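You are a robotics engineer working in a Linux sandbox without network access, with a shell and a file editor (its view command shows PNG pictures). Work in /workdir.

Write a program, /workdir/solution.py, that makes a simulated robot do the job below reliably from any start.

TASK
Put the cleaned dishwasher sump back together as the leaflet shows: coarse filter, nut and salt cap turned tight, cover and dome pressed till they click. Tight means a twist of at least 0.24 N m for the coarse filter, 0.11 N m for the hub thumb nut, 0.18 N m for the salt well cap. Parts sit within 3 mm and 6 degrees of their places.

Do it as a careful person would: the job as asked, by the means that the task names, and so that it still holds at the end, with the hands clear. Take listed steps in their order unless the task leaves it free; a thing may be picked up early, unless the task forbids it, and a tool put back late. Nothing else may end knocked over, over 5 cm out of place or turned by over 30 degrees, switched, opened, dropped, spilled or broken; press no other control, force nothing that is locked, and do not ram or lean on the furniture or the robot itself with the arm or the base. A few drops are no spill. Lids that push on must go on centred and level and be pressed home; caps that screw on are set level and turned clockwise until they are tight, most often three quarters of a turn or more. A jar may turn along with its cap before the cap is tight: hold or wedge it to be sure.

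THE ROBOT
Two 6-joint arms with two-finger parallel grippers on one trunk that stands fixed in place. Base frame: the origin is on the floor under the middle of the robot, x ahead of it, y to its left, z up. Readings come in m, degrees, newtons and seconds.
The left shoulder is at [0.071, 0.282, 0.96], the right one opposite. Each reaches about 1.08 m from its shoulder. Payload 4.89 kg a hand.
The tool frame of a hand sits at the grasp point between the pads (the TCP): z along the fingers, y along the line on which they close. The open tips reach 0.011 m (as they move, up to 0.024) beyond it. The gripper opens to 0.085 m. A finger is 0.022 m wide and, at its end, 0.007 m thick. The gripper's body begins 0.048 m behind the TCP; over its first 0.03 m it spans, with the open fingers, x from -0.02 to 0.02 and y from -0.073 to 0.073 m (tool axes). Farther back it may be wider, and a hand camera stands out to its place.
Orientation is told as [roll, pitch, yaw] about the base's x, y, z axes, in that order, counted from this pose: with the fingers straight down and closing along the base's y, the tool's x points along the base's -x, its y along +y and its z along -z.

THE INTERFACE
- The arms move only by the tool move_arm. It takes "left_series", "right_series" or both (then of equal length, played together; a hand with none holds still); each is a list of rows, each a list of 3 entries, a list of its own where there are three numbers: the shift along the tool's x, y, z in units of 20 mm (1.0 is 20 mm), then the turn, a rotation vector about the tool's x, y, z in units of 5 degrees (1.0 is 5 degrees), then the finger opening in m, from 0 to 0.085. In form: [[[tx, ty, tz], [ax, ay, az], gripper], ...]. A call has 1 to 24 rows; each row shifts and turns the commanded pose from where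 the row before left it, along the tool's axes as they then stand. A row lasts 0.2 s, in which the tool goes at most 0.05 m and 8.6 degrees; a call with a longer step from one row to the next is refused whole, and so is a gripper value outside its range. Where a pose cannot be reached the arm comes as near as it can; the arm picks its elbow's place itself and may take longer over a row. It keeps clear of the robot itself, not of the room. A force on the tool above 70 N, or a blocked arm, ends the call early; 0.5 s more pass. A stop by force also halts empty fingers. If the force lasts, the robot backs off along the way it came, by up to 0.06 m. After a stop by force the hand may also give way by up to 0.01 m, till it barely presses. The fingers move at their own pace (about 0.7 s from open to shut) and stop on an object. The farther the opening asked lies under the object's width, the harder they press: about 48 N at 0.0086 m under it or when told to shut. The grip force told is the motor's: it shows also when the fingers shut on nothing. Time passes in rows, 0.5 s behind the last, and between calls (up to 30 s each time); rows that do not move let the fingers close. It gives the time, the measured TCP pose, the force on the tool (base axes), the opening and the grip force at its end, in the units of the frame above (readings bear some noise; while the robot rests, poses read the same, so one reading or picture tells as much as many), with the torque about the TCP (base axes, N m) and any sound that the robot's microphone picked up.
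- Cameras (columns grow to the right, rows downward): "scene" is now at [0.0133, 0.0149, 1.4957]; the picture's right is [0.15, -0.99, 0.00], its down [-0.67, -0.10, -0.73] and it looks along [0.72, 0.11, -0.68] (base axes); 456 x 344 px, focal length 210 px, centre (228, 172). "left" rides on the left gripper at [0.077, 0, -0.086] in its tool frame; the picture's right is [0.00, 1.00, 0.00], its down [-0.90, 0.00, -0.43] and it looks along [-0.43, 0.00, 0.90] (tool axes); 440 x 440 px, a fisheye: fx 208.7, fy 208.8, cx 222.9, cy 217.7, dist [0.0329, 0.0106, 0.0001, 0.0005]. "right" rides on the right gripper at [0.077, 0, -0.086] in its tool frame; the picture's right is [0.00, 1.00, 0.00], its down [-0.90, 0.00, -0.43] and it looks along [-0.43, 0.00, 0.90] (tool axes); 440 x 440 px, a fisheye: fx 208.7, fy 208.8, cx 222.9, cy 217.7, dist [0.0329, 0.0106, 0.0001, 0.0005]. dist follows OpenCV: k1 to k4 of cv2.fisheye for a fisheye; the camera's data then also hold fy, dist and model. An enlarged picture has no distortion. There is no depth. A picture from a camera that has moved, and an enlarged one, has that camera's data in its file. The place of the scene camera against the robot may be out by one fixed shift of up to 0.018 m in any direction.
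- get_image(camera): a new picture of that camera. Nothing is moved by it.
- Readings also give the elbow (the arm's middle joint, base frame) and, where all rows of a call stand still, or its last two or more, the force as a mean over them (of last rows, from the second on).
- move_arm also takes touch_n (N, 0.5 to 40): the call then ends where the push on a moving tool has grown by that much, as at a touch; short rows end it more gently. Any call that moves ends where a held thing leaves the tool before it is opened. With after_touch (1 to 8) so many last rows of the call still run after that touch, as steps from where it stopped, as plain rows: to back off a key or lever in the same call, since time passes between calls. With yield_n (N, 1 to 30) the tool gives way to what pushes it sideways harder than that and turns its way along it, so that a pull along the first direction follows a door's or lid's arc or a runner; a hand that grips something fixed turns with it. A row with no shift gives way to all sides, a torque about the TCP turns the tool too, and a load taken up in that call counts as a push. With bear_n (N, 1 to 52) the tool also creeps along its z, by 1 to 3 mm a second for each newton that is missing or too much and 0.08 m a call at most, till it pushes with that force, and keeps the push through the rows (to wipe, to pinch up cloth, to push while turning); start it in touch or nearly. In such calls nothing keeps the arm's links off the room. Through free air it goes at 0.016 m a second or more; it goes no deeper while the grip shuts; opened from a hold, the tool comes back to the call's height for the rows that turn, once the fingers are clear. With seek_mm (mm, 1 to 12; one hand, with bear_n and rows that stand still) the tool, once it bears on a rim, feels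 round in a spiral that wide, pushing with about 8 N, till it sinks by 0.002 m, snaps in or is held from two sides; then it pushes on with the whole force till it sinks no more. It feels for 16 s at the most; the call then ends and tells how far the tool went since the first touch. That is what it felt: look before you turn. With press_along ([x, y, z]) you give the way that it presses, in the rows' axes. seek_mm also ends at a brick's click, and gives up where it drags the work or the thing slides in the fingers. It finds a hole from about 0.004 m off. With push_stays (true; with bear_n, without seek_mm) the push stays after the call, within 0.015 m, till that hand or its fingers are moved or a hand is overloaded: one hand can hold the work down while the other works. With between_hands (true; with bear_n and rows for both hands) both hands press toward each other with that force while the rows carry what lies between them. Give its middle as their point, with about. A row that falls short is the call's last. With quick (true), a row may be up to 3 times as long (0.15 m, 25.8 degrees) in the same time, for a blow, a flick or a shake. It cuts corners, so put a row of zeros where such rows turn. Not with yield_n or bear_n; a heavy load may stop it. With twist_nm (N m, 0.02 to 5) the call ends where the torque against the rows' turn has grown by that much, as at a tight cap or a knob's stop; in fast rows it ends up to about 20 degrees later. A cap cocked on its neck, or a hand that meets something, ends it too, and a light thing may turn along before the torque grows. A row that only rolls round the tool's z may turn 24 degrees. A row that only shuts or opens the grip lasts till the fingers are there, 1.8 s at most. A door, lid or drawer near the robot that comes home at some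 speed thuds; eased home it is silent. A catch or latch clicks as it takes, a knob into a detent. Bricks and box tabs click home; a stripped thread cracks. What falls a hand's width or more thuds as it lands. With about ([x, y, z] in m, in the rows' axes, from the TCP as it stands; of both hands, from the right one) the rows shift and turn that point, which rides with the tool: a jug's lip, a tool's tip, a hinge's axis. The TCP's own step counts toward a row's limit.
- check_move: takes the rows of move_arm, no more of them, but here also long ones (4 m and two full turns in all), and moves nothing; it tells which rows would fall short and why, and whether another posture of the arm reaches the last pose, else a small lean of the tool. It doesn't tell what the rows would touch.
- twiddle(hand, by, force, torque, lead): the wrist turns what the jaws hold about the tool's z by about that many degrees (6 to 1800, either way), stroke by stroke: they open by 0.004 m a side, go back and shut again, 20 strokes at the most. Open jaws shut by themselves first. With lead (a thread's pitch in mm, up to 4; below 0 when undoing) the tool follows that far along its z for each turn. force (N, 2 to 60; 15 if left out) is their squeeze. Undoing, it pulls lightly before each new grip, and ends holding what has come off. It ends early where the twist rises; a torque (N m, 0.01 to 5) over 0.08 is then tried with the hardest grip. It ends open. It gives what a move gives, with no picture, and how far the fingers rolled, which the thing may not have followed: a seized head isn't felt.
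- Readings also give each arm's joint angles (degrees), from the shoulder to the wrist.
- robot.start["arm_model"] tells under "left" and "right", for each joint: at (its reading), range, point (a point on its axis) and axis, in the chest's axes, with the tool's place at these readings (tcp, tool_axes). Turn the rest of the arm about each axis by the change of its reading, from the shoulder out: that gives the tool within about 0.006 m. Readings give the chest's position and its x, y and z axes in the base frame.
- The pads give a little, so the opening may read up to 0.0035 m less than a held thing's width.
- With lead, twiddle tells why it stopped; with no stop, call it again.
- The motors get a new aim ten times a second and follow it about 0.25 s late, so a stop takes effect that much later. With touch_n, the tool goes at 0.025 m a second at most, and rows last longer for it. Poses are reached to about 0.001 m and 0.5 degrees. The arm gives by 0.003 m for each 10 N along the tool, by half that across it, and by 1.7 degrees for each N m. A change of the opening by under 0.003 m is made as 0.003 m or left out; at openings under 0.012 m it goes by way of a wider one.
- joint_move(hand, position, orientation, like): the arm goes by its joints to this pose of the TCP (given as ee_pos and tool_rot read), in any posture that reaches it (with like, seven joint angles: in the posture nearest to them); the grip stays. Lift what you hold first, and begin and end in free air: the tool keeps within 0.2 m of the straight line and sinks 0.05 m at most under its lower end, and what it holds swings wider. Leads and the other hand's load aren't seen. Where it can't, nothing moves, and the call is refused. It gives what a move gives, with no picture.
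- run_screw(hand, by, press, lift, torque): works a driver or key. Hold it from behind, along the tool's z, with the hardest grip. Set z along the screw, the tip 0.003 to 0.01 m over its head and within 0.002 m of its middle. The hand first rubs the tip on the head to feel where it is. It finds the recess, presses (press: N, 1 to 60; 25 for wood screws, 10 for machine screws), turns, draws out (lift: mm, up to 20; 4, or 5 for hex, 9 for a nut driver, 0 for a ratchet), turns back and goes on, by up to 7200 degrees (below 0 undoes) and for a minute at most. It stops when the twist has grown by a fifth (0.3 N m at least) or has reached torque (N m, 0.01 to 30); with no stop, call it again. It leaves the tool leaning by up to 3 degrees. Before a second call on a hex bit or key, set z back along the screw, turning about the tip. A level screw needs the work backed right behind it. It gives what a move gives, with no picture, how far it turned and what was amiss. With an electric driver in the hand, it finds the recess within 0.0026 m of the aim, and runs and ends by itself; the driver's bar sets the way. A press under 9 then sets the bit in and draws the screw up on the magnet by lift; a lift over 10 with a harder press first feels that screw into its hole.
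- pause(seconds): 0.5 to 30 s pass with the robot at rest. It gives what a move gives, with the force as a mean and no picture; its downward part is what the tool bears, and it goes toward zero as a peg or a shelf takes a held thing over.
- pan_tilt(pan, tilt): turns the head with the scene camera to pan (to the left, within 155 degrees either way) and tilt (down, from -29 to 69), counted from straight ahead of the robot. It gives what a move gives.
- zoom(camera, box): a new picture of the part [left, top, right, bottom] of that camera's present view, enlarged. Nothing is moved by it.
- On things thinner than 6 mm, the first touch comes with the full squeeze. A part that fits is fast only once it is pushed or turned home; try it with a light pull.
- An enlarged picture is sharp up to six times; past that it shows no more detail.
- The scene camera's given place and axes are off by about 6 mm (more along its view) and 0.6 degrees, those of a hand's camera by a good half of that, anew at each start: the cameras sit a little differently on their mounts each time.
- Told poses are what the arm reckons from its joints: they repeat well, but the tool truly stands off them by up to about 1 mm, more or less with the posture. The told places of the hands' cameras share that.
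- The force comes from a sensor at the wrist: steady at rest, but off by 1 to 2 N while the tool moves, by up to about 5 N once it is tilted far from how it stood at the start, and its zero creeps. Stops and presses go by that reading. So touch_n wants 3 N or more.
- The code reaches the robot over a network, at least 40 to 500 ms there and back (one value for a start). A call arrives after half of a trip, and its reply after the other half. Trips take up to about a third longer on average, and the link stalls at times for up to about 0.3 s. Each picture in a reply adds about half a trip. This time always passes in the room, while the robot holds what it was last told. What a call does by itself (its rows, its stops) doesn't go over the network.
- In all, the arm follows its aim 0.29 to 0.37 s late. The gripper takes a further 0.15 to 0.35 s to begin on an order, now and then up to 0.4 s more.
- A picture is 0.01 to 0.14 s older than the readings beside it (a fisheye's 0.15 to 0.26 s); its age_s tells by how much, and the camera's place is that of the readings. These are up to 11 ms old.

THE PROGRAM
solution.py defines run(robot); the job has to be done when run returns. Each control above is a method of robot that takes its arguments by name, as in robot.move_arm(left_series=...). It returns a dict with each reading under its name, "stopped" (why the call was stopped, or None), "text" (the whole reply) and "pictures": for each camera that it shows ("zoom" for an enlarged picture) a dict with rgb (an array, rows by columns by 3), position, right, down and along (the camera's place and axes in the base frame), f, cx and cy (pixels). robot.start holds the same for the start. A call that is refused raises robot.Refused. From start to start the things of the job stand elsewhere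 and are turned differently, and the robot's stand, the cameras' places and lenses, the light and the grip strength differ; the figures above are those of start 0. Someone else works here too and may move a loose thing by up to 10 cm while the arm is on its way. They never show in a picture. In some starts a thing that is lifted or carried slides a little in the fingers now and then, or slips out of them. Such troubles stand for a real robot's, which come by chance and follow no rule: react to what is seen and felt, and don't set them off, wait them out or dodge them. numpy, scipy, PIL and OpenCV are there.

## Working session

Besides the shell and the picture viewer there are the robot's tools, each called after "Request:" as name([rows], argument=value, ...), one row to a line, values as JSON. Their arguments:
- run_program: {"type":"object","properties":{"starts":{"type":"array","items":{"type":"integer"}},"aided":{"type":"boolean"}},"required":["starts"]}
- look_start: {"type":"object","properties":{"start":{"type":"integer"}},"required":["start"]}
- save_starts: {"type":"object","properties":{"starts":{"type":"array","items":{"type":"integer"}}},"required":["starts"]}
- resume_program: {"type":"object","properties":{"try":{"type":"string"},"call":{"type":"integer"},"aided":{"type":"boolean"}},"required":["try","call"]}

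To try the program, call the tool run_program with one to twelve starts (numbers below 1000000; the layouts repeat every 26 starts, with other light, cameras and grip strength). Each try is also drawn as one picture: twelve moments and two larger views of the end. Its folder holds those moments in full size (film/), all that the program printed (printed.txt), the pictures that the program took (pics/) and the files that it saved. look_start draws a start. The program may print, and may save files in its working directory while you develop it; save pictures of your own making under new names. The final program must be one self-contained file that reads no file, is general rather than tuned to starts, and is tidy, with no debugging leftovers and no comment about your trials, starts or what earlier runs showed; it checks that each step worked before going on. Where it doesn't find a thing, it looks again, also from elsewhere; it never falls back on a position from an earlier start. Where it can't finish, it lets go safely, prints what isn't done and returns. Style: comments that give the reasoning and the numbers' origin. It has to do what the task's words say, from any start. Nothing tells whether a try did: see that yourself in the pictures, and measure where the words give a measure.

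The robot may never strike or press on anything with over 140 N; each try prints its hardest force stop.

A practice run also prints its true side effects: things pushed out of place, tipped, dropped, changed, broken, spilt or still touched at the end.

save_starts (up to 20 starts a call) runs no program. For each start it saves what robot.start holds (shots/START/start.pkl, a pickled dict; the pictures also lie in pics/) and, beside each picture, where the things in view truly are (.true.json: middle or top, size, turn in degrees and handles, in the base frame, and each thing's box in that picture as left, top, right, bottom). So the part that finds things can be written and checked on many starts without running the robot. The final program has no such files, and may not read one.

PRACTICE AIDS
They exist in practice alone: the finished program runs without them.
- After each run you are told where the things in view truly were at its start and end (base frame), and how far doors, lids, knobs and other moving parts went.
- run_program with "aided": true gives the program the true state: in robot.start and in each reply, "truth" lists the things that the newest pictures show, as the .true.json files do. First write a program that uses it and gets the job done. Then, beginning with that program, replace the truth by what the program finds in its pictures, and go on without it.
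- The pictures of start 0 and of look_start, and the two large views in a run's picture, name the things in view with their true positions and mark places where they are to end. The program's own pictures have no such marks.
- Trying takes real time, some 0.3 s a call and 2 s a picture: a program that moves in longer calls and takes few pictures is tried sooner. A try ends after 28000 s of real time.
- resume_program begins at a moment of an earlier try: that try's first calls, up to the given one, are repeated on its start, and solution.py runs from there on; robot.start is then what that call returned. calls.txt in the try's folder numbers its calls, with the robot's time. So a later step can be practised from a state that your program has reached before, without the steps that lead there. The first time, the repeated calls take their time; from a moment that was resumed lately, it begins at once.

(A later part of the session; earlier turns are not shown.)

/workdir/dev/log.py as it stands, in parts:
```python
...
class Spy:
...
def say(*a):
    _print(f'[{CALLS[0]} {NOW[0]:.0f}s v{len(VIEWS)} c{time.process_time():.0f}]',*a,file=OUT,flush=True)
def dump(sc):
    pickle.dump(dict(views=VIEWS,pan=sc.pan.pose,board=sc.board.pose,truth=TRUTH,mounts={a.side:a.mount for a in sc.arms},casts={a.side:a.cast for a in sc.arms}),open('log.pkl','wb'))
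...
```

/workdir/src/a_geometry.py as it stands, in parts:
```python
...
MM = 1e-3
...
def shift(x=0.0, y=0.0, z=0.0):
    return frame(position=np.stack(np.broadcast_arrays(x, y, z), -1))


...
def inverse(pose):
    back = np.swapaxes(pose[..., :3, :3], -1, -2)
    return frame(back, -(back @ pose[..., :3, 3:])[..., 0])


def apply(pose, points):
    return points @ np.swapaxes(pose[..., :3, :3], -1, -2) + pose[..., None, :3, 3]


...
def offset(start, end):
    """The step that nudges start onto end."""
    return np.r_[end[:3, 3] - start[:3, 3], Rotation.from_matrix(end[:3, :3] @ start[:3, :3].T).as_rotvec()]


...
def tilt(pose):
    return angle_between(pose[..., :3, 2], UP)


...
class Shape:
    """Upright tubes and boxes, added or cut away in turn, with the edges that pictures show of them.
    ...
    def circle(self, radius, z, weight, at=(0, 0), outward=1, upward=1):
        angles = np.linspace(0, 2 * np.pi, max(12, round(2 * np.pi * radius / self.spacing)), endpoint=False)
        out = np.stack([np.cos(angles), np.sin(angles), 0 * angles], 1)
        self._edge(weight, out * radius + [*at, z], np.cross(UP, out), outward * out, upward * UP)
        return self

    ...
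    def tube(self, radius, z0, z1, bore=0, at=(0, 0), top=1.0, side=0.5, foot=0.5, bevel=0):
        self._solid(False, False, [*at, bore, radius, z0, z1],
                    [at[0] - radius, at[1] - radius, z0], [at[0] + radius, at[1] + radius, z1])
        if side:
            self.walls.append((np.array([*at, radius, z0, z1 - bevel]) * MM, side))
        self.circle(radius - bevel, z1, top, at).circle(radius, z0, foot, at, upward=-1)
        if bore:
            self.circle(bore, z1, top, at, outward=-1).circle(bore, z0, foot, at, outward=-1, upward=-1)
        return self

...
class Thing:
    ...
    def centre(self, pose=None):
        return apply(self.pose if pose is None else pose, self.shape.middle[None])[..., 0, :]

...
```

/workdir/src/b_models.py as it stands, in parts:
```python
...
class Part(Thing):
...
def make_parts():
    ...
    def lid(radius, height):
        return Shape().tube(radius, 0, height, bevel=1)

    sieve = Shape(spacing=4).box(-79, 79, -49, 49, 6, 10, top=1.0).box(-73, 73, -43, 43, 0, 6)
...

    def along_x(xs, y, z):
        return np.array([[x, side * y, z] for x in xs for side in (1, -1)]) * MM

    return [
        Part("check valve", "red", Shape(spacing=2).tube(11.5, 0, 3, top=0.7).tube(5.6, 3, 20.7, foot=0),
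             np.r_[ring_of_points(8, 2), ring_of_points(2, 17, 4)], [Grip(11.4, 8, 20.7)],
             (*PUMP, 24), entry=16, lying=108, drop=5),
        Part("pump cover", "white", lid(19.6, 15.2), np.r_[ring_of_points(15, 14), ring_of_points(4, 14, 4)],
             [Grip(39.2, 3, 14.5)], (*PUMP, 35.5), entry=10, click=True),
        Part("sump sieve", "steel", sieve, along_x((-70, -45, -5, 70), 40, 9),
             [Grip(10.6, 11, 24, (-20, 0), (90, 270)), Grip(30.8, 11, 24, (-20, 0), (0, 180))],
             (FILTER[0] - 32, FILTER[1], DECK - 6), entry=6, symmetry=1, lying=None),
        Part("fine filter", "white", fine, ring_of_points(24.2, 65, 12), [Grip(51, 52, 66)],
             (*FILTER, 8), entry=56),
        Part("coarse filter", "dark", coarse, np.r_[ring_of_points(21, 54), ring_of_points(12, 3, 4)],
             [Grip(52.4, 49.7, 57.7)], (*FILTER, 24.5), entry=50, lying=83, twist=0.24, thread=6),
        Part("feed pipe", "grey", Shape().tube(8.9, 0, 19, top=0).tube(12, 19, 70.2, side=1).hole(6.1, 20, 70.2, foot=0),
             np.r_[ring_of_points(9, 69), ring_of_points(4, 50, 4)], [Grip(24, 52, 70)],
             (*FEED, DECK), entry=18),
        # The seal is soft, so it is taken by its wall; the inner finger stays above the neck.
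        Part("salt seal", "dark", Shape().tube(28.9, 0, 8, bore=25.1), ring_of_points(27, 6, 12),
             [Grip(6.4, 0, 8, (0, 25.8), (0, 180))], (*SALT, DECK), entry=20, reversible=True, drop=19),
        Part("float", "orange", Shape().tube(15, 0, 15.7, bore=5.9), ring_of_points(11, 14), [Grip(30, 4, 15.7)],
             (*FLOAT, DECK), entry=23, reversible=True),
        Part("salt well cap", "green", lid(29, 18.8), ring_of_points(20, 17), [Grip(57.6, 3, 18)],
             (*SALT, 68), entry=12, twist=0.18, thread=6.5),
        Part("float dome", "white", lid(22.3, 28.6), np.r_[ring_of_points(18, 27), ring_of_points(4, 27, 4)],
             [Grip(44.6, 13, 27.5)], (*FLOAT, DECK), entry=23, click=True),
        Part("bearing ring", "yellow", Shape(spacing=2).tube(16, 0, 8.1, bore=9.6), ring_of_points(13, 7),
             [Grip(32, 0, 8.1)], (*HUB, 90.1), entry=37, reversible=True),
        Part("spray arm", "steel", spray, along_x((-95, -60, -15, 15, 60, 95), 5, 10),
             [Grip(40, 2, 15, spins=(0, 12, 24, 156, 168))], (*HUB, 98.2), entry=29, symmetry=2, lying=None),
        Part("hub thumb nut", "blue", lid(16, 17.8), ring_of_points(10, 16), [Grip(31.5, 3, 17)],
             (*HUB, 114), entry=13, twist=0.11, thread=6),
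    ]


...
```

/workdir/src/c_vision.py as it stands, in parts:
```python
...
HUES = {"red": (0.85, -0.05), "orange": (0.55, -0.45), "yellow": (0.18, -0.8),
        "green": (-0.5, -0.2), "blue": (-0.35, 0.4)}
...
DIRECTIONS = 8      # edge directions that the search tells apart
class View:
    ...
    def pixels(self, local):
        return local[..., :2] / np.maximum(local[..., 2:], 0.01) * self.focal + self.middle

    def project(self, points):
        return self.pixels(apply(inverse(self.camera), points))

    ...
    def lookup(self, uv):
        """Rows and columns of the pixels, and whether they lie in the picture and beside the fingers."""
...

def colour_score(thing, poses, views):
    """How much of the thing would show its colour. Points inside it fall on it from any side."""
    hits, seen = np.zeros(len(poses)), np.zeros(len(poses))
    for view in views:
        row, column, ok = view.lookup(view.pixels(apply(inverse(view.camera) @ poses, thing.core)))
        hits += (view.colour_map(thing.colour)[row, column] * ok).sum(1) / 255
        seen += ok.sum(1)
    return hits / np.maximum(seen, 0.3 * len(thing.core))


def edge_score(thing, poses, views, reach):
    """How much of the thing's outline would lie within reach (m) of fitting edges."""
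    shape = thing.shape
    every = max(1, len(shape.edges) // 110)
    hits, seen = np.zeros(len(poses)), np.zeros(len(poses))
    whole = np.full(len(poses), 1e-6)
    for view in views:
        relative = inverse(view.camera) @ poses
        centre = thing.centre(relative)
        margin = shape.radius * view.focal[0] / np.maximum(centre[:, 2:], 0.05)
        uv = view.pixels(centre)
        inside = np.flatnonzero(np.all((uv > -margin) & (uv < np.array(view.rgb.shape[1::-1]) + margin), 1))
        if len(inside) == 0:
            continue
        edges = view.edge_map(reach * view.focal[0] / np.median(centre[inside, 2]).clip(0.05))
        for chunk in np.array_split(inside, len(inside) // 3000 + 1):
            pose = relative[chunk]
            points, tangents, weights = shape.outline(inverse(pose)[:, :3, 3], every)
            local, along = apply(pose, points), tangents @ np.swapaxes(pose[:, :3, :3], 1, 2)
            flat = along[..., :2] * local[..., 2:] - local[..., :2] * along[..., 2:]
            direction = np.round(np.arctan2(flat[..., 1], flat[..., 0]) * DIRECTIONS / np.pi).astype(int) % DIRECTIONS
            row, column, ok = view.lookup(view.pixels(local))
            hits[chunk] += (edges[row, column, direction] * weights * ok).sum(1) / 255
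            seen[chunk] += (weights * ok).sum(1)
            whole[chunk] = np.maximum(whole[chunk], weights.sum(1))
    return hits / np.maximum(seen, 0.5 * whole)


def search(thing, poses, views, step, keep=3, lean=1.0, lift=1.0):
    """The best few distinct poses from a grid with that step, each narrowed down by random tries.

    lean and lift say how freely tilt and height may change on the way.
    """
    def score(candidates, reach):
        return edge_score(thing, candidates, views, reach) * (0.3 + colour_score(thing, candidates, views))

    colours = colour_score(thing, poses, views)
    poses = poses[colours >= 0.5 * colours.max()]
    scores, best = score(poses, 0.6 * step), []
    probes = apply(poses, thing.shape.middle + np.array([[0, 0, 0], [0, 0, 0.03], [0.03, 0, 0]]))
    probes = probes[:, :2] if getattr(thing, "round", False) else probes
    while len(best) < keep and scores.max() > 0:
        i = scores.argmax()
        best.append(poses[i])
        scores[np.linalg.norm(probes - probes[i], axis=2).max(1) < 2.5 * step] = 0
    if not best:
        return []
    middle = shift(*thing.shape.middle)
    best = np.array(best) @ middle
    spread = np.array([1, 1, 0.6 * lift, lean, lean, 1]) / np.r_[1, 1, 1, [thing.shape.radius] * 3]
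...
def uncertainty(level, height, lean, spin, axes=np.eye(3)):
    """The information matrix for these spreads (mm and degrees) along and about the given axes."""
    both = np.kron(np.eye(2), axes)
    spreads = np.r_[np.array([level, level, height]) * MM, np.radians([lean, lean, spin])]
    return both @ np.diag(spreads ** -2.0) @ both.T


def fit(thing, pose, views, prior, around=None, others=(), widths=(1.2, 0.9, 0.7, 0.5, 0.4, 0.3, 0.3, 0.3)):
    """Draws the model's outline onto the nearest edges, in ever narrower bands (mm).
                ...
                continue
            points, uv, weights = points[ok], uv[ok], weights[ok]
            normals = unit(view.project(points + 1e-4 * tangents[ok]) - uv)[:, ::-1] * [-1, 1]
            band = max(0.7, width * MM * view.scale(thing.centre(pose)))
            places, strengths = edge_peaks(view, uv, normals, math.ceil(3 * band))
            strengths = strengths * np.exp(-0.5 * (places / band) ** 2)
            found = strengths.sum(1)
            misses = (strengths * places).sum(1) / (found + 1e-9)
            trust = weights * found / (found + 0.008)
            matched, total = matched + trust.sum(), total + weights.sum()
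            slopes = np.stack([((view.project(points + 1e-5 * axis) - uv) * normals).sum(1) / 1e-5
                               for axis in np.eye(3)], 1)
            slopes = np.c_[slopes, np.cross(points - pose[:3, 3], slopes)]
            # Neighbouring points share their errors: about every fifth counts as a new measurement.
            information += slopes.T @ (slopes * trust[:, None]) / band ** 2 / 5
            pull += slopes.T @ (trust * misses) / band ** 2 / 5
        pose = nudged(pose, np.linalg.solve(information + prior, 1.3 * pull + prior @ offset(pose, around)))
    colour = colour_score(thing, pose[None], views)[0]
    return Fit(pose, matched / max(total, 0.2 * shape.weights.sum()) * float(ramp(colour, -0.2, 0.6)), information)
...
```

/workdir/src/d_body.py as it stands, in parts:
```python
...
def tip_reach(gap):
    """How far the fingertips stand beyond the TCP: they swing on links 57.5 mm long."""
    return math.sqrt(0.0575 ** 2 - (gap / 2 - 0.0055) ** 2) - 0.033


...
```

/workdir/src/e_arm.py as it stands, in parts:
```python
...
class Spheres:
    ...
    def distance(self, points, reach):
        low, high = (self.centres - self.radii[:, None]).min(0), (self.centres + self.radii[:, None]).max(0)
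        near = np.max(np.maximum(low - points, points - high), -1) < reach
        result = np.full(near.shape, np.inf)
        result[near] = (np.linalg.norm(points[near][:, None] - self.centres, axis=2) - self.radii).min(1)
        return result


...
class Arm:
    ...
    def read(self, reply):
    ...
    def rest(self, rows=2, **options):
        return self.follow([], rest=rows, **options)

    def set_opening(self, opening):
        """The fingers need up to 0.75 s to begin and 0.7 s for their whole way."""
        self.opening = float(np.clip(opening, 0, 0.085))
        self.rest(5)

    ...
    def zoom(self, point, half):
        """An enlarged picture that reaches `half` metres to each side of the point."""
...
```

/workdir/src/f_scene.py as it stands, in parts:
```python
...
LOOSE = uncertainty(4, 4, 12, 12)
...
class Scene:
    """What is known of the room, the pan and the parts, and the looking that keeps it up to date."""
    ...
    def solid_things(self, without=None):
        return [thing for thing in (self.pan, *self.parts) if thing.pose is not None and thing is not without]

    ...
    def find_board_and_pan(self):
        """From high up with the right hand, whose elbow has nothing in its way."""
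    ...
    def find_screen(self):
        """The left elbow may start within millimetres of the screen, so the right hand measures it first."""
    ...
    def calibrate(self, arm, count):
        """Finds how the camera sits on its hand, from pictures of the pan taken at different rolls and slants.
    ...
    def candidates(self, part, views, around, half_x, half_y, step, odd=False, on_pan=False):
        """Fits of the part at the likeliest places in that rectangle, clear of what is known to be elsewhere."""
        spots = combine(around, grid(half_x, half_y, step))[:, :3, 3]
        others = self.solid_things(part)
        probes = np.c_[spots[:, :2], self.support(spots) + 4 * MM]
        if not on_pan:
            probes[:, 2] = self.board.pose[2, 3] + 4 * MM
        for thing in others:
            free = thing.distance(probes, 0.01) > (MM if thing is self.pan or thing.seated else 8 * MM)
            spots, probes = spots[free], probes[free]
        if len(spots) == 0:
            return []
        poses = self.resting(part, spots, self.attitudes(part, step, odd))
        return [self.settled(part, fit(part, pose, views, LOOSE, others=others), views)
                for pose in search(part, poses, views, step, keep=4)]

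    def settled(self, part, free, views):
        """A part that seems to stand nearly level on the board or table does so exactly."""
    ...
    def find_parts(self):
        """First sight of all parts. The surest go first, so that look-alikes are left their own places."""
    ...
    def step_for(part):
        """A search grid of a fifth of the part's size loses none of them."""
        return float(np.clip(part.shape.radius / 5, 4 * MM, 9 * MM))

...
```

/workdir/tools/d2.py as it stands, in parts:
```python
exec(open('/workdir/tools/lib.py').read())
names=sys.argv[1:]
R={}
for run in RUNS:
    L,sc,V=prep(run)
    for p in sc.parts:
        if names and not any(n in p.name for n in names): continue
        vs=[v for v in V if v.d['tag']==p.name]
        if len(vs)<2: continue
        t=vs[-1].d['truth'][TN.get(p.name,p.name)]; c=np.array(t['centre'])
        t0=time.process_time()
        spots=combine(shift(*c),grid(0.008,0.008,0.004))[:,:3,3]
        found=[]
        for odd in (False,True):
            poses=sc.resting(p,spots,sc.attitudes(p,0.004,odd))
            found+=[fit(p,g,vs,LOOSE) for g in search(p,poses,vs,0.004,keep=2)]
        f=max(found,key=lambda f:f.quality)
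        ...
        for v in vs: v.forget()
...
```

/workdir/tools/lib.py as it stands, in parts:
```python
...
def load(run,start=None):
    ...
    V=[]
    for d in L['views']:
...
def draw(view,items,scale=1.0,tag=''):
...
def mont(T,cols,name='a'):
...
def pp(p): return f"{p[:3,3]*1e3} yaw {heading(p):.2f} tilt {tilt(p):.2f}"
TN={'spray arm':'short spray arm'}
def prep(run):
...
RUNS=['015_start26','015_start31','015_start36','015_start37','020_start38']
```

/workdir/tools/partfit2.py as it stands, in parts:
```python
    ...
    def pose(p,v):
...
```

```bash
cd /workdir; python - <<'EOF'
p='src/a_geometry.py'; s=open(p).read()
s=s.replace('''            self.walls.append((np.array([*at, radius, z0, z1 - bevel]) * MM, side))
        self.circle(radius - bevel, z1, top, at).circle(radius, z0, foot, at, upward=-1)
''','''            self.walls.append((np.array([*at, radius, z0, z1 - 1.5 * bevel]) * MM, side))
        self.circle(radius - bevel, z1, top, at).circle(radius, z0, foot, at, upward=-1)
        if bevel:
            self.circle(radius, z1 - 1.5 * bevel, top, at)
''')
open(p,'w').write(s)
p='src/b_models.py'; s=open(p).read()
s=s.replace("        return Shape().tube(radius, 0, height, bevel=1)\n","        shape = Shape().tube(radius, 0, height, top=0.6, bevel=1)\n        return shape.circle(radius - 2.5, 0, 1.0, outward=1e-6, upward=-1)   # its hollow shows from below only\n".replace("outward=1e-6","outward=0"))
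s=s.replace("lid(19.6, 15.2)","lid(19.6, 15.5)").replace("lid(29, 18.8)","lid(29, 19)").replace("lid(22.3, 28.6)","lid(22.3, 29.3)").replace("lid(16, 17.8)","lid(16, 18)")
open(p,'w').write(s)
EOF
python tools/d2.py cover cap dome nut
cat > tools/d4.py <<'EOF'
exec(open('/workdir/tools/lib.py').read())
for run in sys.argv[1:] or RUNS:
    L,sc,V=prep(run); vs=[v for v in V if v.d['tag']=='survey']; TR=vs[-1].d['truth']
    sc.survey=lambda: vs
    orig=sc.candidates; log={}
    def cand(part,*a,**k):
        r=orig(part,*a,**k); c=np.array(TR[TN.get(part.name,part.name)]['centre'])
        log.setdefault(part.name,[]).extend((round(f.quality,2),round(np.linalg.norm(part.centre(f.pose)-c)*1e3)) for f in r); return r
    sc.candidates=cand; t0=time.process_time(); sc.find_parts(); print(run,round(time.process_time()-t0),pp(sc.board.pose))
    for p in sc.parts:
        t=TR[TN.get(p.name,p.name)]; l=[(float(a),b) for a,b in log[p.name]]
        print('  ',p.name.ljust(14),'MISS' if p.pose is None else f"{(p.centre()-t['centre'])*1e3} tilt {tilt(p.pose):.0f}/{t['tilt']}",'right',max([a for a,b in l if b<15],default=0),'wrong',max([(a,b) for a,b in l if b>=15],default=0))
EOF
python tools/d4.py
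```

```text
pump cover
  26 q 0.66 err [ 0.61 -1.59  0.99] z0 1.0 tilt 2.2/0 col 1.00 t 2.4
  31 q 0.81 err [ 0.6   0.16 -0.52] z0 0.6 tilt 0.3/0 col 1.00 t 2.3
  36 q 0.80 err [ 0.58 -0.35 -0.38] z0 -0.0 tilt 0.3/0 col 1.00 t 2.2
  37 q 0.70 err [-0.13  0.03 -0.15] z0 -2.2 tilt 17.9/20 col 1.00 t 2.0
  38 q 0.81 err [ 0.17 -0.37  0.24] z0 1.0 tilt 0.2/0 col 1.00 t 2.2
salt well cap
  26 q 0.73 err [-1.55 -0.53  0.25] z0 -0.5 tilt 2.4/0 col 1.00 t 2.2
  31 q 0.79 err [ 1.33  0.2  -0.95] z0 -0.6 tilt 1.0/0 col 1.00 t 2.1
  36 q 0.80 err [ 0.52 -0.63  0.64] z0 0.3 tilt 0.6/0 col 1.00 t 2.1
  37 q 0.72 err [ 0.38 -0.54  1.75] z0 1.6 tilt 0.0/0 col 1.00 t 2.0
  38 q 0.82 err [ 0.08 -0.55  1.17] z0 1.1 tilt 0.4/0 col 1.00 t 2.0
float dome
  26 q 0.65 err [-1.6  -0.56  0.74] z0 -0.2 tilt 0.5/0 col 1.00 t 1.9
  31 q 0.80 err [1.3  0.08 0.1 ] z0 0.4 tilt 0.1/0 col 1.00 t 2.1
  36 q 0.78 err [ 0.4  -0.85  1.18] z0 0.7 tilt 0.3/0 col 1.00 t 2.1
  37 q 0.72 err [ 0.31 -0.85  1.43] z0 1.1 tilt 0.5/0 col 1.00 t 2.4
  38 q 0.82 err [ 0.1  -0.62  1.25] z0 1.1 tilt 0.4/0 col 1.00 t 2.4
hub thumb nut
  26 q 0.75 err [-1.59 -0.87  0.33] z0 0.1 tilt 2.8/0 col 0.99 t 2.0
  31 q 0.84 err [ 1.1   1.14 -0.54] z0 0.4 tilt 0.9/0 col 1.00 t 2.1
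  36 q 0.81 err [ 0.56 -0.63  0.34] z0 0.5 tilt 1.2/0 col 1.00 t 2.0
  37 q 0.79 err [ 0.49 -0.57 -0.15] z0 0.2 tilt 0.8/0 col 1.00 t 2.0
  38 q 0.75 err [ 1.42 -1.4  -0.48] z0 -2.2 tilt 24.7/27 col 1.00 t 2.0
015_start26 31 [868.82 129.78 749.26] yaw -0.04 tilt 0.00
   check valve    [-0.49 -1.07  5.88] tilt 2/0 right 0.7 wrong 0
   pump cover     [-1.08  0.53  0.06] tilt 0/0 right 0.73 wrong (0.67, 277)
   sump sieve     [-0.89 -0.59  4.08] tilt 1/0 right 0.84 wrong (0.4, 443)
   fine filter    [-0.18 -0.71  0.56] tilt 0/0 right 0.75 wrong (0.37, 307)
   coarse filter  [-216.83 -668.58   23.15] tilt 13/83 right 0 wrong (0.54, 703)
   feed pipe      [-1.64  0.26  4.3 ] tilt 1/0 right 0.66 wrong (0.51, 188)
   salt seal      [-0.95 -0.68  0.28] tilt 0/0 right 0.83 wrong (0.45, 707)
   float          [-0.89  0.59  3.24] tilt 2/0 right 0.74 wrong 0
   salt well cap  [-2.11  1.24  4.6 ] tilt 2/0 right 0.76 wrong 0
   float dome     [-1.82  1.47  5.15] tilt 4/0 right 0.67 wrong (0.66, 672)
   bearing ring   [-0.47  0.29  3.84] tilt 2/0 right 0.79 wrong 0
   spray arm      [-0.24 -0.5  -0.19] tilt 0/0 right 0.83 wrong (0.42, 393)
   hub thumb nut  [-1.97  0.65  0.26] tilt 0/0 right 0.81 wrong 0
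015_start31 32 [867.16  96.66 748.03] yaw -0.05 tilt 0.00
   check valve    [ 0.11  0.26 -0.62] tilt 0/0 right 0.79 wrong 0
   pump cover     [ 0.71  0.22 -1.22] tilt 0/0 right 0.82 wrong (0.53, 367)
   sump sieve     [-0.02  1.14 -1.03] tilt 0/0 right 0.76 wrong (0.53, 45)
   fine filter    [  30.86 -162.95   -9.13] tilt 85/0 right 0 wrong (0.71, 166)
   coarse filter  [0.47 0.94 0.34] tilt 82/83 right 0.76 wrong (0.46, 19)
   feed pipe      [ 1.42  0.68 -0.73] tilt 0/0 right 0.77 wrong (0.58, 350)
   salt seal      [ 1.48  0.49 -0.95] tilt 0/0 right 0.8 wrong (0.31, 492)
   float          [ 1.42  0.43 -1.03] tilt 0/0 right 0.82 wrong 0
   salt well cap  [ 1.43  0.17 -0.5 ] tilt 0/0 right 0.78 wrong 0
   float dome     [ 1.05 -0.3  -0.35] tilt 0/0 right 0.8 wrong (0.63, 564)
   bearing ring   [ 1.39  0.82 -0.93] tilt 0/0 right 0.82 wrong 0
   spray arm      [-0.4  -0.74 -2.15] tilt 4/0 right 0.8 wrong (0.55, 400)
   hub thumb nut  [ 1.16  0.26 -0.93] tilt 0/0 right 0.81 wrong 0
015_start36 33 [869.42  78.98 748.88] yaw -0.02 tilt 0.00
   check valve    [0.92 0.9  0.23] tilt 0/0 right 0.78 wrong 0
   pump cover     [ 1.16 -0.88  0.31] tilt 8/0 right 0.76 wrong (0.7, 375)
   sump sieve     [ 0.77 -0.56  0.01] tilt 0/0 right 0.84 wrong (0.44, 187)
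   fine filter    [ -76.85 -387.61   12.01] tilt 91/90 right 0 wrong (0.67, 395)
   coarse filter  [ 1.32 -0.33  2.99] tilt 84/83 right 0.7 wrong (0.54, 170)
   feed pipe      [ 0.53 -1.18 -0.02] tilt 0/0 right 0.75 wrong (0.58, 480)
   salt seal      [ 0.66 -0.82  0.15] tilt 0/0 right 0.77 wrong (0.3, 222)
   float          [ 0.36 -1.02 -0.17] tilt 0/0 right 0.77 wrong 0
   salt well cap  [ 0.86 -1.15  0.59] tilt 0/0 right 0.74 wrong 0
   float dome     [-0.41 -1.02  0.43] tilt 0/0 right 0.67 wrong (0.55, 842)
   bearing ring   [ 0.55 -0.59 -0.01] tilt 0/0 right 0.78 wrong 0
   spray arm      [ 0.71 -0.89 -0.67] tilt 0/0 right 0.81 wrong (0.5, 370)
   hub thumb nut  [ 0.61 -1.13 -0.13] tilt 0/0 right 0.77 wrong 0
015_start37 33 [869.67  77.62 748.68] yaw 0.16 tilt 0.00
   check valve    [4.35 1.46 1.81] tilt 33/0 right 0.8 wrong 0
   pump cover     [-1.1   2.38 -3.13] tilt 19/20 right 0.64 wrong (0.49, 122)
   sump sieve     [-0.07 -0.35 -0.41] tilt 0/0 right 0.77 wrong (0.38, 352)
   fine filter    [  35.06 -194.29  -10.03] tilt 82/0 right 0 wrong (0.64, 198)
   coarse filter  [-0.92  0.11 -0.89] tilt 83/83 right 0.68 wrong (0.42, 257)
   feed pipe      [ 0.42 -0.87 -0.03] tilt 0/0 right 0.65 wrong (0.63, 463)
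   salt seal      [ 0.8  -0.55 -0.61] tilt 0/0 right 0.66 wrong (0.53, 350)
   float          [ 0.05  0.58 -1.56] tilt 12/0 right 0.73 wrong 0
   salt well cap  [ 1.47 -1.56 -1.63] tilt 3/0 right 0.76 wrong 0
   float dome     [-1.14 -3.46 -5.88] tilt 4/0 right 0.7 wrong (0.51, 711)
   bearing ring   [-1.64  0.09 -4.47] tilt 20/0 right 0.82 wrong 0
   spray arm      [ 0.   -0.98 -0.88] tilt 0/0 right 0.72 wrong (0.51, 373)
   hub thumb nut  [ 0.79 -0.56  1.58] tilt 4/0 right 0.73 wrong 0
020_start38 33 [819.22  30.04 748.51] yaw -0.01 tilt 0.00
   check valve    [-1.28  0.58 -0.13] tilt 0/0 right 0.81 wrong 0
   pump cover     [0.39 0.37 3.04] tilt 3/0 right 0.7 wrong (0.67, 212)
   sump sieve     [-0.15  0.37 -0.23] tilt 0/0 right 0.81 wrong (0.48, 44)
   fine filter    [ 2.91 -7.3   1.93] tilt 17/0 right 0.64 wrong (0.47, 638)
   coarse filter  [-167.14 -232.85   -7.44] tilt 79/83 right 0 wrong (0.65, 287)
   feed pipe      [ 0.45 -0.94 -0.4 ] tilt 0/0 right 0.76 wrong (0.68, 568)
   salt seal      [ 0.5  -0.09  0.09] tilt 0/0 right 0.8 wrong (0.35, 203)
   float          [ 0.03  0.11 -0.48] tilt 0/0 right 0.81 wrong 0
   salt well cap  [ 0.6  -0.72  0.24] tilt 0/0 right 0.78 wrong 0
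   float dome     [ 0.01 -0.62  0.14] tilt 0/0 right 0.78 wrong (0.64, 613)
   bearing ring   [ 0.22 -0.02 -0.56] tilt 0/0 right 0.83 wrong 0
   spray arm      [0.4  0.99 1.98] tilt 3/0 right 0.81 wrong (0.44, 428)
   hub thumb nut  [ 0.23  5.36 12.47] tilt 17/27 right 0.59 wrong 0
```

```bash
cd /workdir; cat > tools/d5.py <<'EOF'
exec(open('/workdir/tools/lib.py').read())
T=[]
for run,name in (('015_start31','fine'),('015_start37','fine'),('020_start38','coarse'),('015_start26','coarse')):
    L,sc,V=prep(run); vs=[v for v in V if v.d['tag']=='survey']; TR=vs[-1].d['truth']
    for p in sc.parts:
        if p.name in('sump sieve','spray arm'):
            p.pose=max(sc.candidates(p,vs,shift(*TR[TN.get(p.name,p.name)]['centre']),.02,.02,0.008),key=lambda f:f.quality).pose
    p=[p for p in sc.parts if name in p.name][0]; c=np.array(TR[p.name]['centre'])
    r=sc.candidates(p,vs,sc.board.pose,0.23,0.47,sc.step_for(p)); good=max(sc.candidates(p,vs,shift(*c),.01,.01,sc.step_for(p)),key=lambda f:f.quality)
    for f in r[:3]+[good]:
        cc=p.centre(f.pose); v=min(vs,key=lambda v:np.abs(v.project(cc[None])[0]-220).max()); im=draw(v,[(p,f.pose)],2)
        u=np.clip((v.project(cc[None])[0]*2).astype(int),130,750); im=im[u[1]-130:u[1]+130,u[0]-130:u[0]+130].copy()
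        cv2.putText(im,f"q{f.quality:.2f} c{colour_score(p,f.pose[None],vs)[0]:.2f} e{edge_score(p,f.pose[None],vs,0.005)[0]:.2f} {edge_score(p,f.pose[None],vs,0.001)[0]:.2f}",(3,15),0,0.5,(0,255,255),2); T.append(im)
mont(T,4)
EOF
python tools/d5.py
```

```text
(no output)
```

View /workdir/view/a.png

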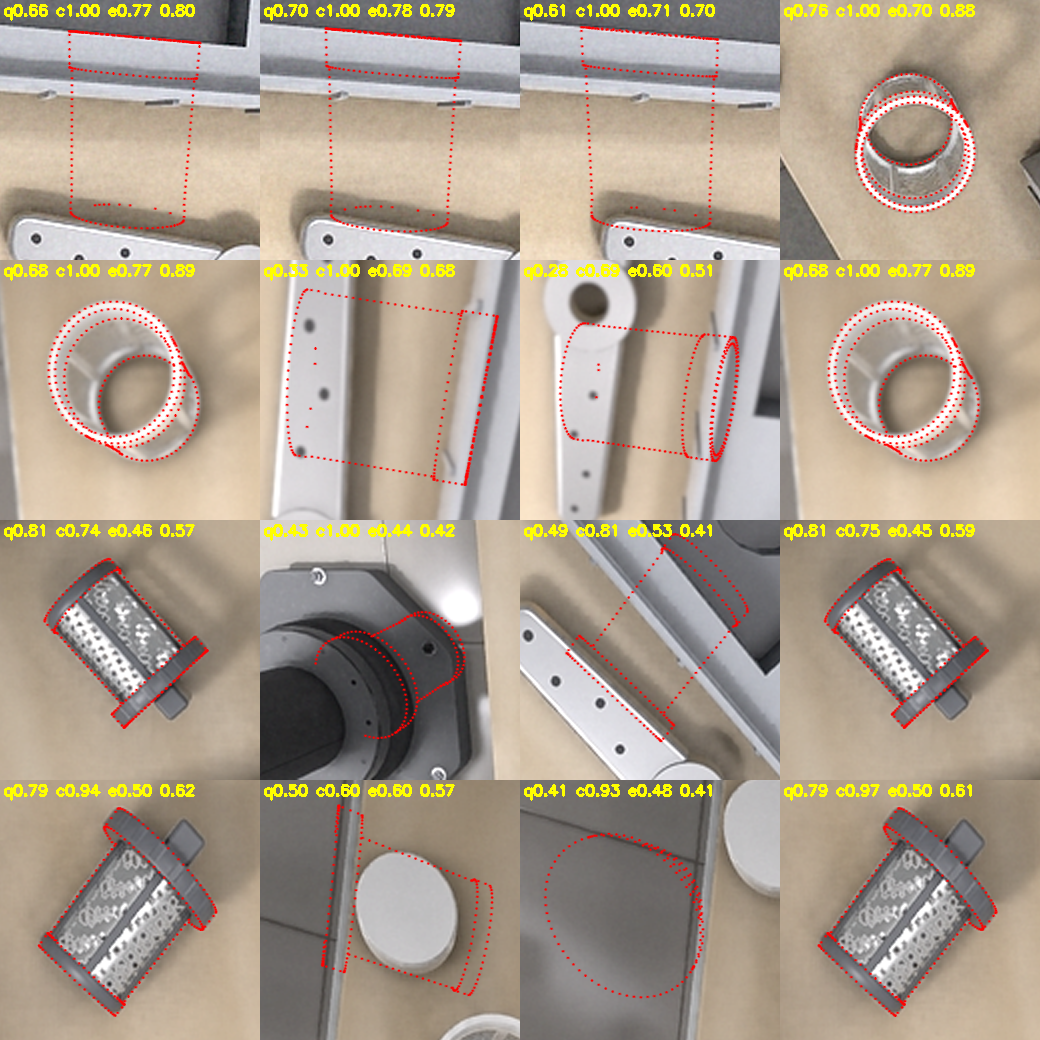

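```bash
cd /workdir; python - <<'EOF'
p='src/c_vision.py'; s=open(p).read()
s=s.replace('''def colour_score(thing''','''def share(matches, weights, directions):
    """The weight of the matches, less by as much as they favour one direction (radians) in the picture.

    A true outline matches all round; a chance one only lies along some straight edges.
    """
    hits = (matches * weights).sum(-1)
    mean = hits / (weights.sum(-1) + 1e-9)
    return hits - np.abs(((matches - mean[..., None]) * weights * np.exp(2j * directions)).sum(-1))


def colour_score(thing''')
s=s.replace('''            direction = np.round(np.arctan2(flat[..., 1], flat[..., 0]) * DIRECTIONS / np.pi).astype(int) % DIRECTIONS
            row, column, ok = view.lookup(view.pixels(local))
            hits[chunk] += (edges[row, column, direction] * weights * ok).sum(1) / 255
''','''            direction = np.arctan2(flat[..., 1], flat[..., 0]).astype(np.float32)
            row, column, ok = view.lookup(view.pixels(local))
            layer = np.round(direction * DIRECTIONS / np.pi).astype(int) % DIRECTIONS
            hits[chunk] += share(edges[row, column, layer] / 255, weights * ok, direction)
''')
s=s.replace('''            trust = weights * found / (found + 0.008)
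            matched, total = matched + trust.sum(), total + weights.sum()
''','''            matches = found / (found + 0.008)
            trust = weights * matches
            matched += share(matches, weights, np.arctan2(normals[:, 1], normals[:, 0]))
            total += weights.sum()
''')
s=s.replace('''def search(thing, poses, views, step, keep=3, lean=1.0, lift=1.0):''','''def search(thing, poses, views, step, keep=3, lean=1.0, lift=1.0, others=()):''')
s=s.replace('''    lean and lift say how freely tilt and height may change on the way.
''','''    lean and lift say how freely tilt and height may change on the way. None reaches into the other things.
''')
s=s.replace('''    poses = poses[colours >= 0.5 * colours.max()]
''','''    poses = poses[colours >= 0.5 * colours.max()]
    poses = poses[overlap(thing, poses, others) < step + 2 * MM]
    if len(poses) == 0:
        return []
''')
s=s.replace('''def search(thing''','''def overlap(thing, poses, others):
    """How deep the thing would reach into the others."""
    points = np.r_[thing.shape.edges[::len(thing.shape.edges) // 24 + 1, 0], thing.core, [thing.shape.middle]]
    depth = np.zeros(len(poses))
    for other in others:
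        near = np.linalg.norm(thing.centre(poses) - other.centre(), axis=1) < thing.shape.radius + other.shape.radius
        depth[near] = np.maximum(depth[near], -other.distance(apply(poses[near], points), 0.0).min(1))
    return depth


def search(thing''')
open(p,'w').write(s)
p='src/f_scene.py'; s=open(p).read()
s=s.replace('''        return [self.settled(part, fit(part, pose, views, LOOSE, others=others), views)
                for pose in search(part, poses, views, step, keep=4)]''','''        freedom = 1.0 if odd else 0.3
        guesses = search(part, poses, views, step, 3 if part.colour in HUES else 6, freedom, freedom, others)
        fits = [self.settled(part, fit(part, pose, views, LOOSE, others=others), views) for pose in guesses]
        return [f for f in fits if overlap(part, f.pose[None], others)[0] < 4 * MM]''')
s=s.replace('''        others = self.solid_things(part)
        probes = np.c_''','''        spots = spots[apply(inverse(self.board.pose), spots)[:, 0] > self.room[0].shape.low[0]]    # on the table
        others = self.solid_things(part)
        probes = np.c_''')
open(p,'w').write(s)
EOF
python tools/d4.py | grep -v -E "bearing|thumb|well cap|valve|float  "
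```

```text
015_start26 42 [868.82 129.78 749.26] yaw -0.04 tilt 0.00
   pump cover     [-1.08  0.49  0.06] tilt 0/0 right 0.7 wrong (0.32, 774)
   sump sieve     [-0.89 -0.59  4.06] tilt 1/0 right 0.83 wrong (0.56, 65)
   fine filter    [-0.18 -0.71  0.56] tilt 0/0 right 0.69 wrong (0.5, 197)
   coarse filter  [-0.68 -0.4   3.9 ] tilt 83/83 right 0.77 wrong (0.43, 281)
   feed pipe      [-1.23  0.32  4.4 ] tilt 0/0 right 0.6 wrong (0.45, 266)
   salt seal      [-0.95 -0.67  0.29] tilt 0/0 right 0.82 wrong (0.33, 707)
   float dome     [-1.9   1.45  4.96] tilt 4/0 right 0.63 wrong (0.57, 671)
   spray arm      [-0.78 -1.27 -1.61] tilt 5/0 right 0.82 wrong (0.5, 252)
015_start31 40 [867.16  96.66 748.03] yaw -0.05 tilt 0.00
   pump cover     [ 0.71  0.22 -1.22] tilt 0/0 right 0.82 wrong (0.35, 368)
   sump sieve     [-0.02  1.13 -1.03] tilt 0/0 right 0.71 wrong (0.54, 51)
   fine filter    [ 0.55  0.05 -0.85] tilt 0/0 right 0.74 wrong (0.34, 369)
   coarse filter  [0.44 0.95 0.44] tilt 82/83 right 0.74 wrong (0.46, 20)
   feed pipe      [ 1.41  0.69 -0.71] tilt 0/0 right 0.76 wrong (0.61, 527)
   salt seal      [ 1.46  0.49 -0.95] tilt 0/0 right 0.77 wrong (0.28, 493)
   float dome     [ 1.04 -0.3  -0.35] tilt 0/0 right 0.79 wrong (0.62, 562)
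   spray arm      [-0.23 -0.47 -1.46] tilt 3/0 right 0.76 wrong (0.52, 481)
015_start36 42 [869.42  78.98 748.88] yaw -0.02 tilt 0.00
   pump cover     [ 1.21 -0.91  0.22] tilt 8/0 right 0.73 wrong (0.52, 155)
   sump sieve     [ 0.77 -0.55  0.01] tilt 0/0 right 0.82 wrong (0.43, 31)
   fine filter    [ 2.89  9.35 -0.73] tilt 90/90 right 0.53 wrong 0
   coarse filter  [ 1.28  0.49 -2.16] tilt 83/83 right 0.74 wrong (0.47, 667)
   feed pipe      [ 0.51 -1.18 -0.01] tilt 0/0 right 0.71 wrong (0.49, 848)
   salt seal      [ 0.65 -0.82  0.15] tilt 0/0 right 0.74 wrong (0.53, 661)
   float dome     [-0.48 -0.82  0.46] tilt 0/0 right 0.63 wrong (0.59, 844)
   spray arm      [ 0.71 -0.89 -0.67] tilt 0/0 right 0.79 wrong (0.32, 430)
015_start37 39 [869.67  77.62 748.68] yaw 0.16 tilt 0.00
   pump cover     [-1.25  2.98 -4.13] tilt 18/20 right 0.62 wrong (0.48, 145)
   sump sieve     [-0.07 -0.35 -0.41] tilt 0/0 right 0.75 wrong (0.43, 47)
   fine filter    [-0.28 -0.27 -0.23] tilt 0/0 right 0.66 wrong 0
   coarse filter  [-0.98  0.14 -0.86] tilt 83/83 right 0.65 wrong (0.4, 611)
   feed pipe      [ 0.39 -0.88 -0.04] tilt 0/0 right 0.64 wrong (0.55, 463)
   salt seal      [ 0.79 -0.57 -0.6 ] tilt 0/0 right 0.63 wrong (0.46, 351)
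   float dome     [ 0.14 -0.86  0.32] tilt 0/0 right 0.71 wrong (0.48, 795)
   spray arm      [-0.   -0.99 -0.88] tilt 0/0 right 0.66 wrong (0.45, 368)
020_start38 39 [819.22  30.04 748.51] yaw -0.01 tilt 0.00
   pump cover     [0.32 0.41 2.91] tilt 4/0 right 0.68 wrong (0.56, 291)
   sump sieve     [-0.14  0.37 -0.22] tilt 0/0 right 0.81 wrong (0.5, 64)
   fine filter    [-0.2  -0.64 -0.4 ] tilt 0/0 right 0.68 wrong (0.22, 91)
   coarse filter  [-0.77  0.19  1.59] tilt 83/83 right 0.8 wrong (0.49, 17)
   feed pipe      [ 3.24 -5.92 -4.95] tilt 4/0 right 0.75 wrong (0.7, 538)
   salt seal      [ 0.32 -0.24  1.34] tilt 4/0 right 0.83 wrong (0.33, 203)
   float dome     [ 0.01 -0.62  0.14] tilt 0/0 right 0.77 wrong (0.51, 682)
   spray arm      [0.03 0.69 1.49] tilt 0/0 right 0.77 wrong (0.43, 516)
```

```bash
cd /workdir; cat > tools/d6.py <<'EOF'
exec(open('/workdir/tools/lib.py').read())
for run in sys.argv[1:] or RUNS:
    L,sc,V=load(run); cal=[v for v in V if v.d['tag']=='cal']; sc.pan.pose=cal[0].d['pan']
    for arm,n in zip(sc.arms,(6,5)):
        it=iter([v for v in cal if v.arm is arm]); 
        def look(*a,**k): return next(it)
        arm.look=look
        try: sc.calibrate(arm,n)
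        except StopIteration: arm.calibrated=True; print('ran out')
        print(run,arm.side,offset(np.eye(4),arm.mount)*1e3,pp(sc.pan.pose))
    print('   q',[round(fit(sc.pan,sc.pan.pose,[v],uncertainty(.01,.01,.001,.001),widths=(.4,)).quality,2) for v in cal])
    out={'right':[],'left':[]}
    for p in sc.parts:
        vs=[v for v in V if v.d['tag']==p.name]
        if len(vs)<2: continue
        t=vs[-1].d['truth'][TN.get(p.name,p.name)]; c=np.array(t['centre'])
        if t['tilt'] or not p.round: continue
        g=shift(*c)@shift(*-p.shape.middle); f=fit(p,g,vs,LOOSE,widths=(2,1.5,1,.7,.5,.4,.3,.3,.3))
        out[vs[0].arm.side].append(np.r_[(p.centre(f.pose)-c)*1e3,f.quality])
    for k,o in out.items(): print('   ',k,np.mean(o,0),'sd',np.std(o,0))
EOF
python tools/d6.py 2>&1 | sed 's/np.float64//g'
```

```text
numpy/_core/fromnumeric.py:3860: RuntimeWarning: Mean of empty slice.
  return _methods._mean(a, axis=axis, dtype=dtype,
numpy/_core/_methods.py:144: RuntimeWarning: invalid value encountered in scalar divide
  ret = ret.dtype.type(ret / rcount)
numpy/_core/_methods.py:222: RuntimeWarning: Degrees of freedom <= 0 for slice
  ret = _var(a, axis=axis, dtype=dtype, out=out, ddof=ddof,
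numpy/_core/_methods.py:180: RuntimeWarning: invalid value encountered in divide
  arrmean = um.true_divide(arrmean, div, out=arrmean,
numpy/_core/_methods.py:214: RuntimeWarning: invalid value encountered in scalar divide
  ret = ret.dtype.type(ret / rcount)
015_start26 right [-1.18 -5.17  1.3   3.86  3.92  4.65] [906.17  90.28 749.35] yaw 86.05 tilt 0.03
015_start26 left [ 1.32  1.73  2.36  1.53 -1.61  1.21] [906.19  90.61 748.38] yaw 85.98 tilt 0.02
   q [(0.69), (0.51), (0.7), (0.58), (0.42), (0.38), (0.63), (0.83), (0.61), (0.64), (0.6)]
    right nan sd nan
    left [-0.02 -0.18 -0.34  0.8 ] sd [0.14 0.25 0.52 0.04]
015_start31 right [ 0.93 -0.09 -1.69 -2.26  5.14 -1.04] [882.38  96.13 751.14] yaw -90.02 tilt 0.06
015_start31 left [ 1.88  1.22 -6.34 -1.06  0.9  -4.04] [882.44  97.04 748.98] yaw -89.99 tilt 0.12
   q [(0.51), (0.34), (0.45), (0.53), (0.37), (0.28), (0.66), (0.81), (0.67), (0.63), (0.72)]
    right nan sd nan
    left [ 0.79  0.24 -0.32  0.79] sd [0.15 0.43 0.52 0.04]
ran out
015_start36 right [-2.73  3.79  4.53 -0.7   2.51 -6.53] [885.98  79.3  749.17] yaw -90.22 tilt 0.05
015_start36 left [ 1.41  1.9   5.85  1.74 -4.44 -1.89] [885.84  79.8  748.7 ] yaw -90.14 tilt 0.09
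   q [(0.48), (0.31), (0.55), (0.51), (0.44), (0.55), (0.61), (0.56), (0.77), (0.54), (0.5), (0.66)]
    right nan sd nan
    left [ 0.37 -0.67  0.48  0.8 ] sd [0.14 0.08 0.38 0.04]
015_start37 right [ 0.71 -4.48 -0.08  1.35  5.5   1.49] [886.54  79.63 749.9 ] yaw -90.02 tilt 0.06
015_start37 left [-1.24 -1.74 -6.62 -2.4   1.61 -4.14] [884.91  79.28 749.26] yaw -90.09 tilt 0.08
   q [(0.48), (0.34), (0.5), (0.31), (0.34), (0.37), (0.42), (0.72), (0.63), (0.53), (0.65)]
    right nan sd nan
    left [-0.04 -0.69  0.88  0.76] sd [0.15 0.32 0.64 0.06]
ran out
020_start38 right [-0.91 -0.43 -6.26 -4.08  0.82  1.48] [836.46  28.57 748.82] yaw -90.49 tilt 0.09
020_start38 left [-4.41 -1.15 -4.53 -4.3  -0.72  8.82] [835.35  30.07 748.82] yaw -90.13 tilt 0.12
   q [(0.46), (0.43), (0.54), (0.42), (0.46), (0.39), (0.55), (0.71), (0.6), (0.62), (0.58)]
    right nan sd nan
    left [ 0.47 -0.11  0.28  0.78] sd [0.39 0.26 0.52 0.05]
```

```bash
cd /workdir; cat > dev/t_fing.py <<'EOF'
def run(robot):
    sc=Scene(Spy(robot))
    try:
        TAG[0]='first'; sc.find_board_and_pan()
        for arm,n in zip(sc.arms,(6,6)):
            TAG[0]='cal'; sc.calibrate(arm,n); say(arm.side,offset(np.eye(4),arm.mount)*1e3,arm.cast,'pan',pp(sc.pan.pose))
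            TAG[0]='fing'
            for o in (0.06,0.03,0.085):
                arm.set_opening(o); arm.rest(3); arm.zoom(apply(arm.pose,np.array([[0,0,tip_reach(o)-0.012]]))[0],o/2+0.02); say(arm.gap)
            if arm.side=='right':
                TAG[0]='screen'; f=sc.find_screen(); say('screen',f.quality,pp(f.pose))
    except Exception: say(traceback.format_exc())
    finally: dump(sc)
EOF
./mk t_fing
```

```text
(no output)
```

Request:
run_program(starts=[27,30], aided=true)

```text
start 27: the program ran to its end; ended at 125 s after 57 calls; force stops 0; side effects: none; picture: runs/021_start27/film.png
truly, at the start (base frame, m): sump pan middle [0.847, 0.03, 0.812], turned -90.0 degrees; check valve middle [0.68, 0.441, 0.754], turned -105.0 degrees; sump sieve middle [0.807, 0.393, 0.761], turned -86.0 degrees; fine filter middle [0.662, 0.229, 0.782], turned 157.0 degrees; bearing ring middle [0.748, -0.195, 0.753], turned 78.0 degrees; short spray arm middle [0.67, 0.03, 0.757], turned -90.0 degrees; float middle [0.973, -0.16, 0.757], turned -149.0 degrees; salt seal middle [0.9, -0.35, 0.753], turned 109.0 degrees; feed pipe middle [0.625, -0.242, 0.784], turned 170.0 degrees; pump cover middle [0.876, 0.24, 0.757], turned -127.0 degrees; coarse filter middle [0.953, 0.332, 0.773], turned 146.0 degrees; hub thumb nut middle [0.832, -0.172, 0.758], turned 52.0 degrees; float dome middle [0.775, -0.298, 0.763], turned 72.0 degrees; salt well cap middle [0.895, -0.257, 0.758], turned -72.0 degrees
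truly, at the end (base frame, m): sump pan middle [0.847, 0.03, 0.812], turned -90.0 degrees; check valve middle [0.68, 0.441, 0.754], turned -105.0 degrees; sump sieve middle [0.807, 0.393, 0.761], turned -86.0 degrees; fine filter middle [0.662, 0.229, 0.782], turned 157.0 degrees; bearing ring middle [0.748, -0.195, 0.753], turned 78.0 degrees; short spray arm middle [0.67, 0.03, 0.757], turned -90.0 degrees; float middle [0.973, -0.16, 0.757], turned -149.0 degrees; salt seal middle [0.9, -0.35, 0.753], turned 109.0 degrees; feed pipe middle [0.625, -0.242, 0.784], turned 170.0 degrees; pump cover middle [0.876, 0.24, 0.757], turned -127.0 degrees; coarse filter middle [0.953, 0.332, 0.773], turned 146.0 degrees; hub thumb nut middle [0.832, -0.172, 0.758], turned 52.0 degrees; float dome middle [0.775, -0.298, 0.763], turned 72.0 degrees; salt well cap middle [0.895, -0.257, 0.758], turned -72.0 degrees; sump board middle [0.82, 0.03, 0.75], turned -90.0 degrees; sump leaflet middle [1.152, 0.11, 0.873], turned -85.0 degrees

start 30: the program ran to its end; ended at 125 s after 56 calls; force stops 0; side effects: none; picture: runs/021_start30/film.png
truly, at the start (base frame, m): sump pan middle [0.847, 0.13, 0.812], turned -90.0 degrees; check valve middle [0.625, 0.426, 0.759], turned 84.0 degrees; sump sieve middle [0.785, 0.395, 0.761], turned -90.0 degrees; fine filter middle [0.649, 0.344, 0.782], turned 29.0 degrees; bearing ring middle [0.674, -0.035, 0.753], turned 55.0 degrees; short spray arm middle [0.67, 0.13, 0.757], turned -90.0 degrees; float middle [0.776, -0.175, 0.757], turned 141.0 degrees; salt seal middle [0.975, -0.094, 0.753], turned 58.0 degrees; feed pipe middle [0.674, -0.261, 0.784], turned 152.0 degrees; pump cover middle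 [0.896, 0.413, 0.757], turned 7.0 degrees; coarse filter middle [0.816, 0.525, 0.77], turned 61.0 degrees; hub thumb nut middle [0.717, -0.14, 0.758], turned 22.0 degrees; float dome middle [0.75, -0.073, 0.763], turned -138.0 degrees; salt well cap middle [0.865, -0.242, 0.758], turned 47.0 degrees
truly, at the end (base frame, m): sump pan middle [0.847, 0.13, 0.812], turned -90.0 degrees; check valve middle [0.625, 0.426, 0.759], turned 84.0 degrees; sump sieve middle [0.785, 0.395, 0.761], turned -90.0 degrees; fine filter middle [0.649, 0.344, 0.782], turned 29.0 degrees; bearing ring middle [0.674, -0.035, 0.753], turned 55.0 degrees; short spray arm middle [0.67, 0.13, 0.757], turned -90.0 degrees; float middle [0.776, -0.175, 0.757], turned 141.0 degrees; salt seal middle [0.975, -0.094, 0.753], turned 58.0 degrees; feed pipe middle [0.674, -0.261, 0.784], turned 152.0 degrees; pump cover middle [0.896, 0.413, 0.757], turned 7.0 degrees; coarse filter middle [0.816, 0.525, 0.77], turned 61.0 degrees; hub thumb nut middle [0.717, -0.14, 0.758], turned 22.0 degrees; float dome middle [0.75, -0.073, 0.763], turned -138.0 degrees; salt well cap middle [0.865, -0.242, 0.758], turned 47.0 degrees; sump board middle [0.82, 0.13, 0.75], turned -90.0 degrees
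```

```bash
cd /workdir; for r in runs/021*; do cut -c1-200 $r/trace.txt | tail -12; grep -c leant $r/moves.txt; done; cat > tools/f1.py <<'EOF'
exec(open('/workdir/tools/lib.py').read())
L,sc,V=prep('021_start30'); T=[]
for v in [v for v in V if v.d['tag']=='fing'][:4]:
    im=np.clip((v.rgb[:,:,::-1]/255.)**0.5*255,0,255).astype(np.uint8).copy(); im=cv2.resize(im,None,fx=1.2,fy=1.2); print(v.rgb.shape,v.gap)
    g=v.gap/2; t=tip_reach(v.gap)
    for s in(1,-1):
        for p in itertools.product((-.011,.011),(s*g,s*(g+.007)),(t,t-.0375)):
            u=(v.project(apply(v.tool,np.array([p])))[0]+.5)*1.2; cv2.circle(im,(int(u[0]),int(u[1])),2,(0,0,255),-1)
    T.append(im)
mont(T,2)
EOF
python tools/f1.py
```

```text
[16 40s v8 c9] right [ 2.66 -1.05 -0.98  0.43 -3.48 -2.34] [0.02 0.03] pan [834.53  30.69 749.39] yaw -89.7 tilt 0.1
[19 44s v9 c9] 0.0605
[22 48s v10 c9] 0.0305
[25 52s v11 c9] 0.0851
[32 65s v14 c11] screen 0.30678555860859513 [ 243.49  462.3  1377.69] yaw 155.0 tilt 19.9
[48 111s v20 c17] left [ 0.69  2.53 -5.33  1.17 -3.4   6.57] [0.01 0.03] pan [835.57  31.03 749.17] yaw -89.8 tilt 0.1
[51 116s v21 c17] 0.0605
[54 120s v22 c17] 0.0305
[57 124s v23 c17] 0.0848
0
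[16 37s v8 c9] right [ 0.09 -1.57  1.19  1.76  0.63 -1.87] [-0.02  0.01] pan [835.11 128.46 749.43] yaw -90.0 tilt 0.1
[19 43s v9 c9] 0.0604
[22 47s v10 c9] 0.03
[25 52s v11 c9] 0.0851
[31 63s v14 c11] screen 0.32866251171327454 [ 260.09  590.28 1379.89] yaw 154.4 tilt 20.1
[47 111s v21 c18] left [-4.1  -3.38 -3.36 -0.28  6.89 -3.91] [-0.07  0.05] pan [834.79 129.11 749.25] yaw -90.1 tilt 0.0
[50 116s v22 c18] 0.0604
[53 120s v23 c18] 0.0304
[56 125s v24 c18] 0.0851
0
(440, 440, 3) 0.0604
(440, 440, 3) 0.03
(440, 440, 3) 0.0851
(440, 440, 3) 0.0604
```

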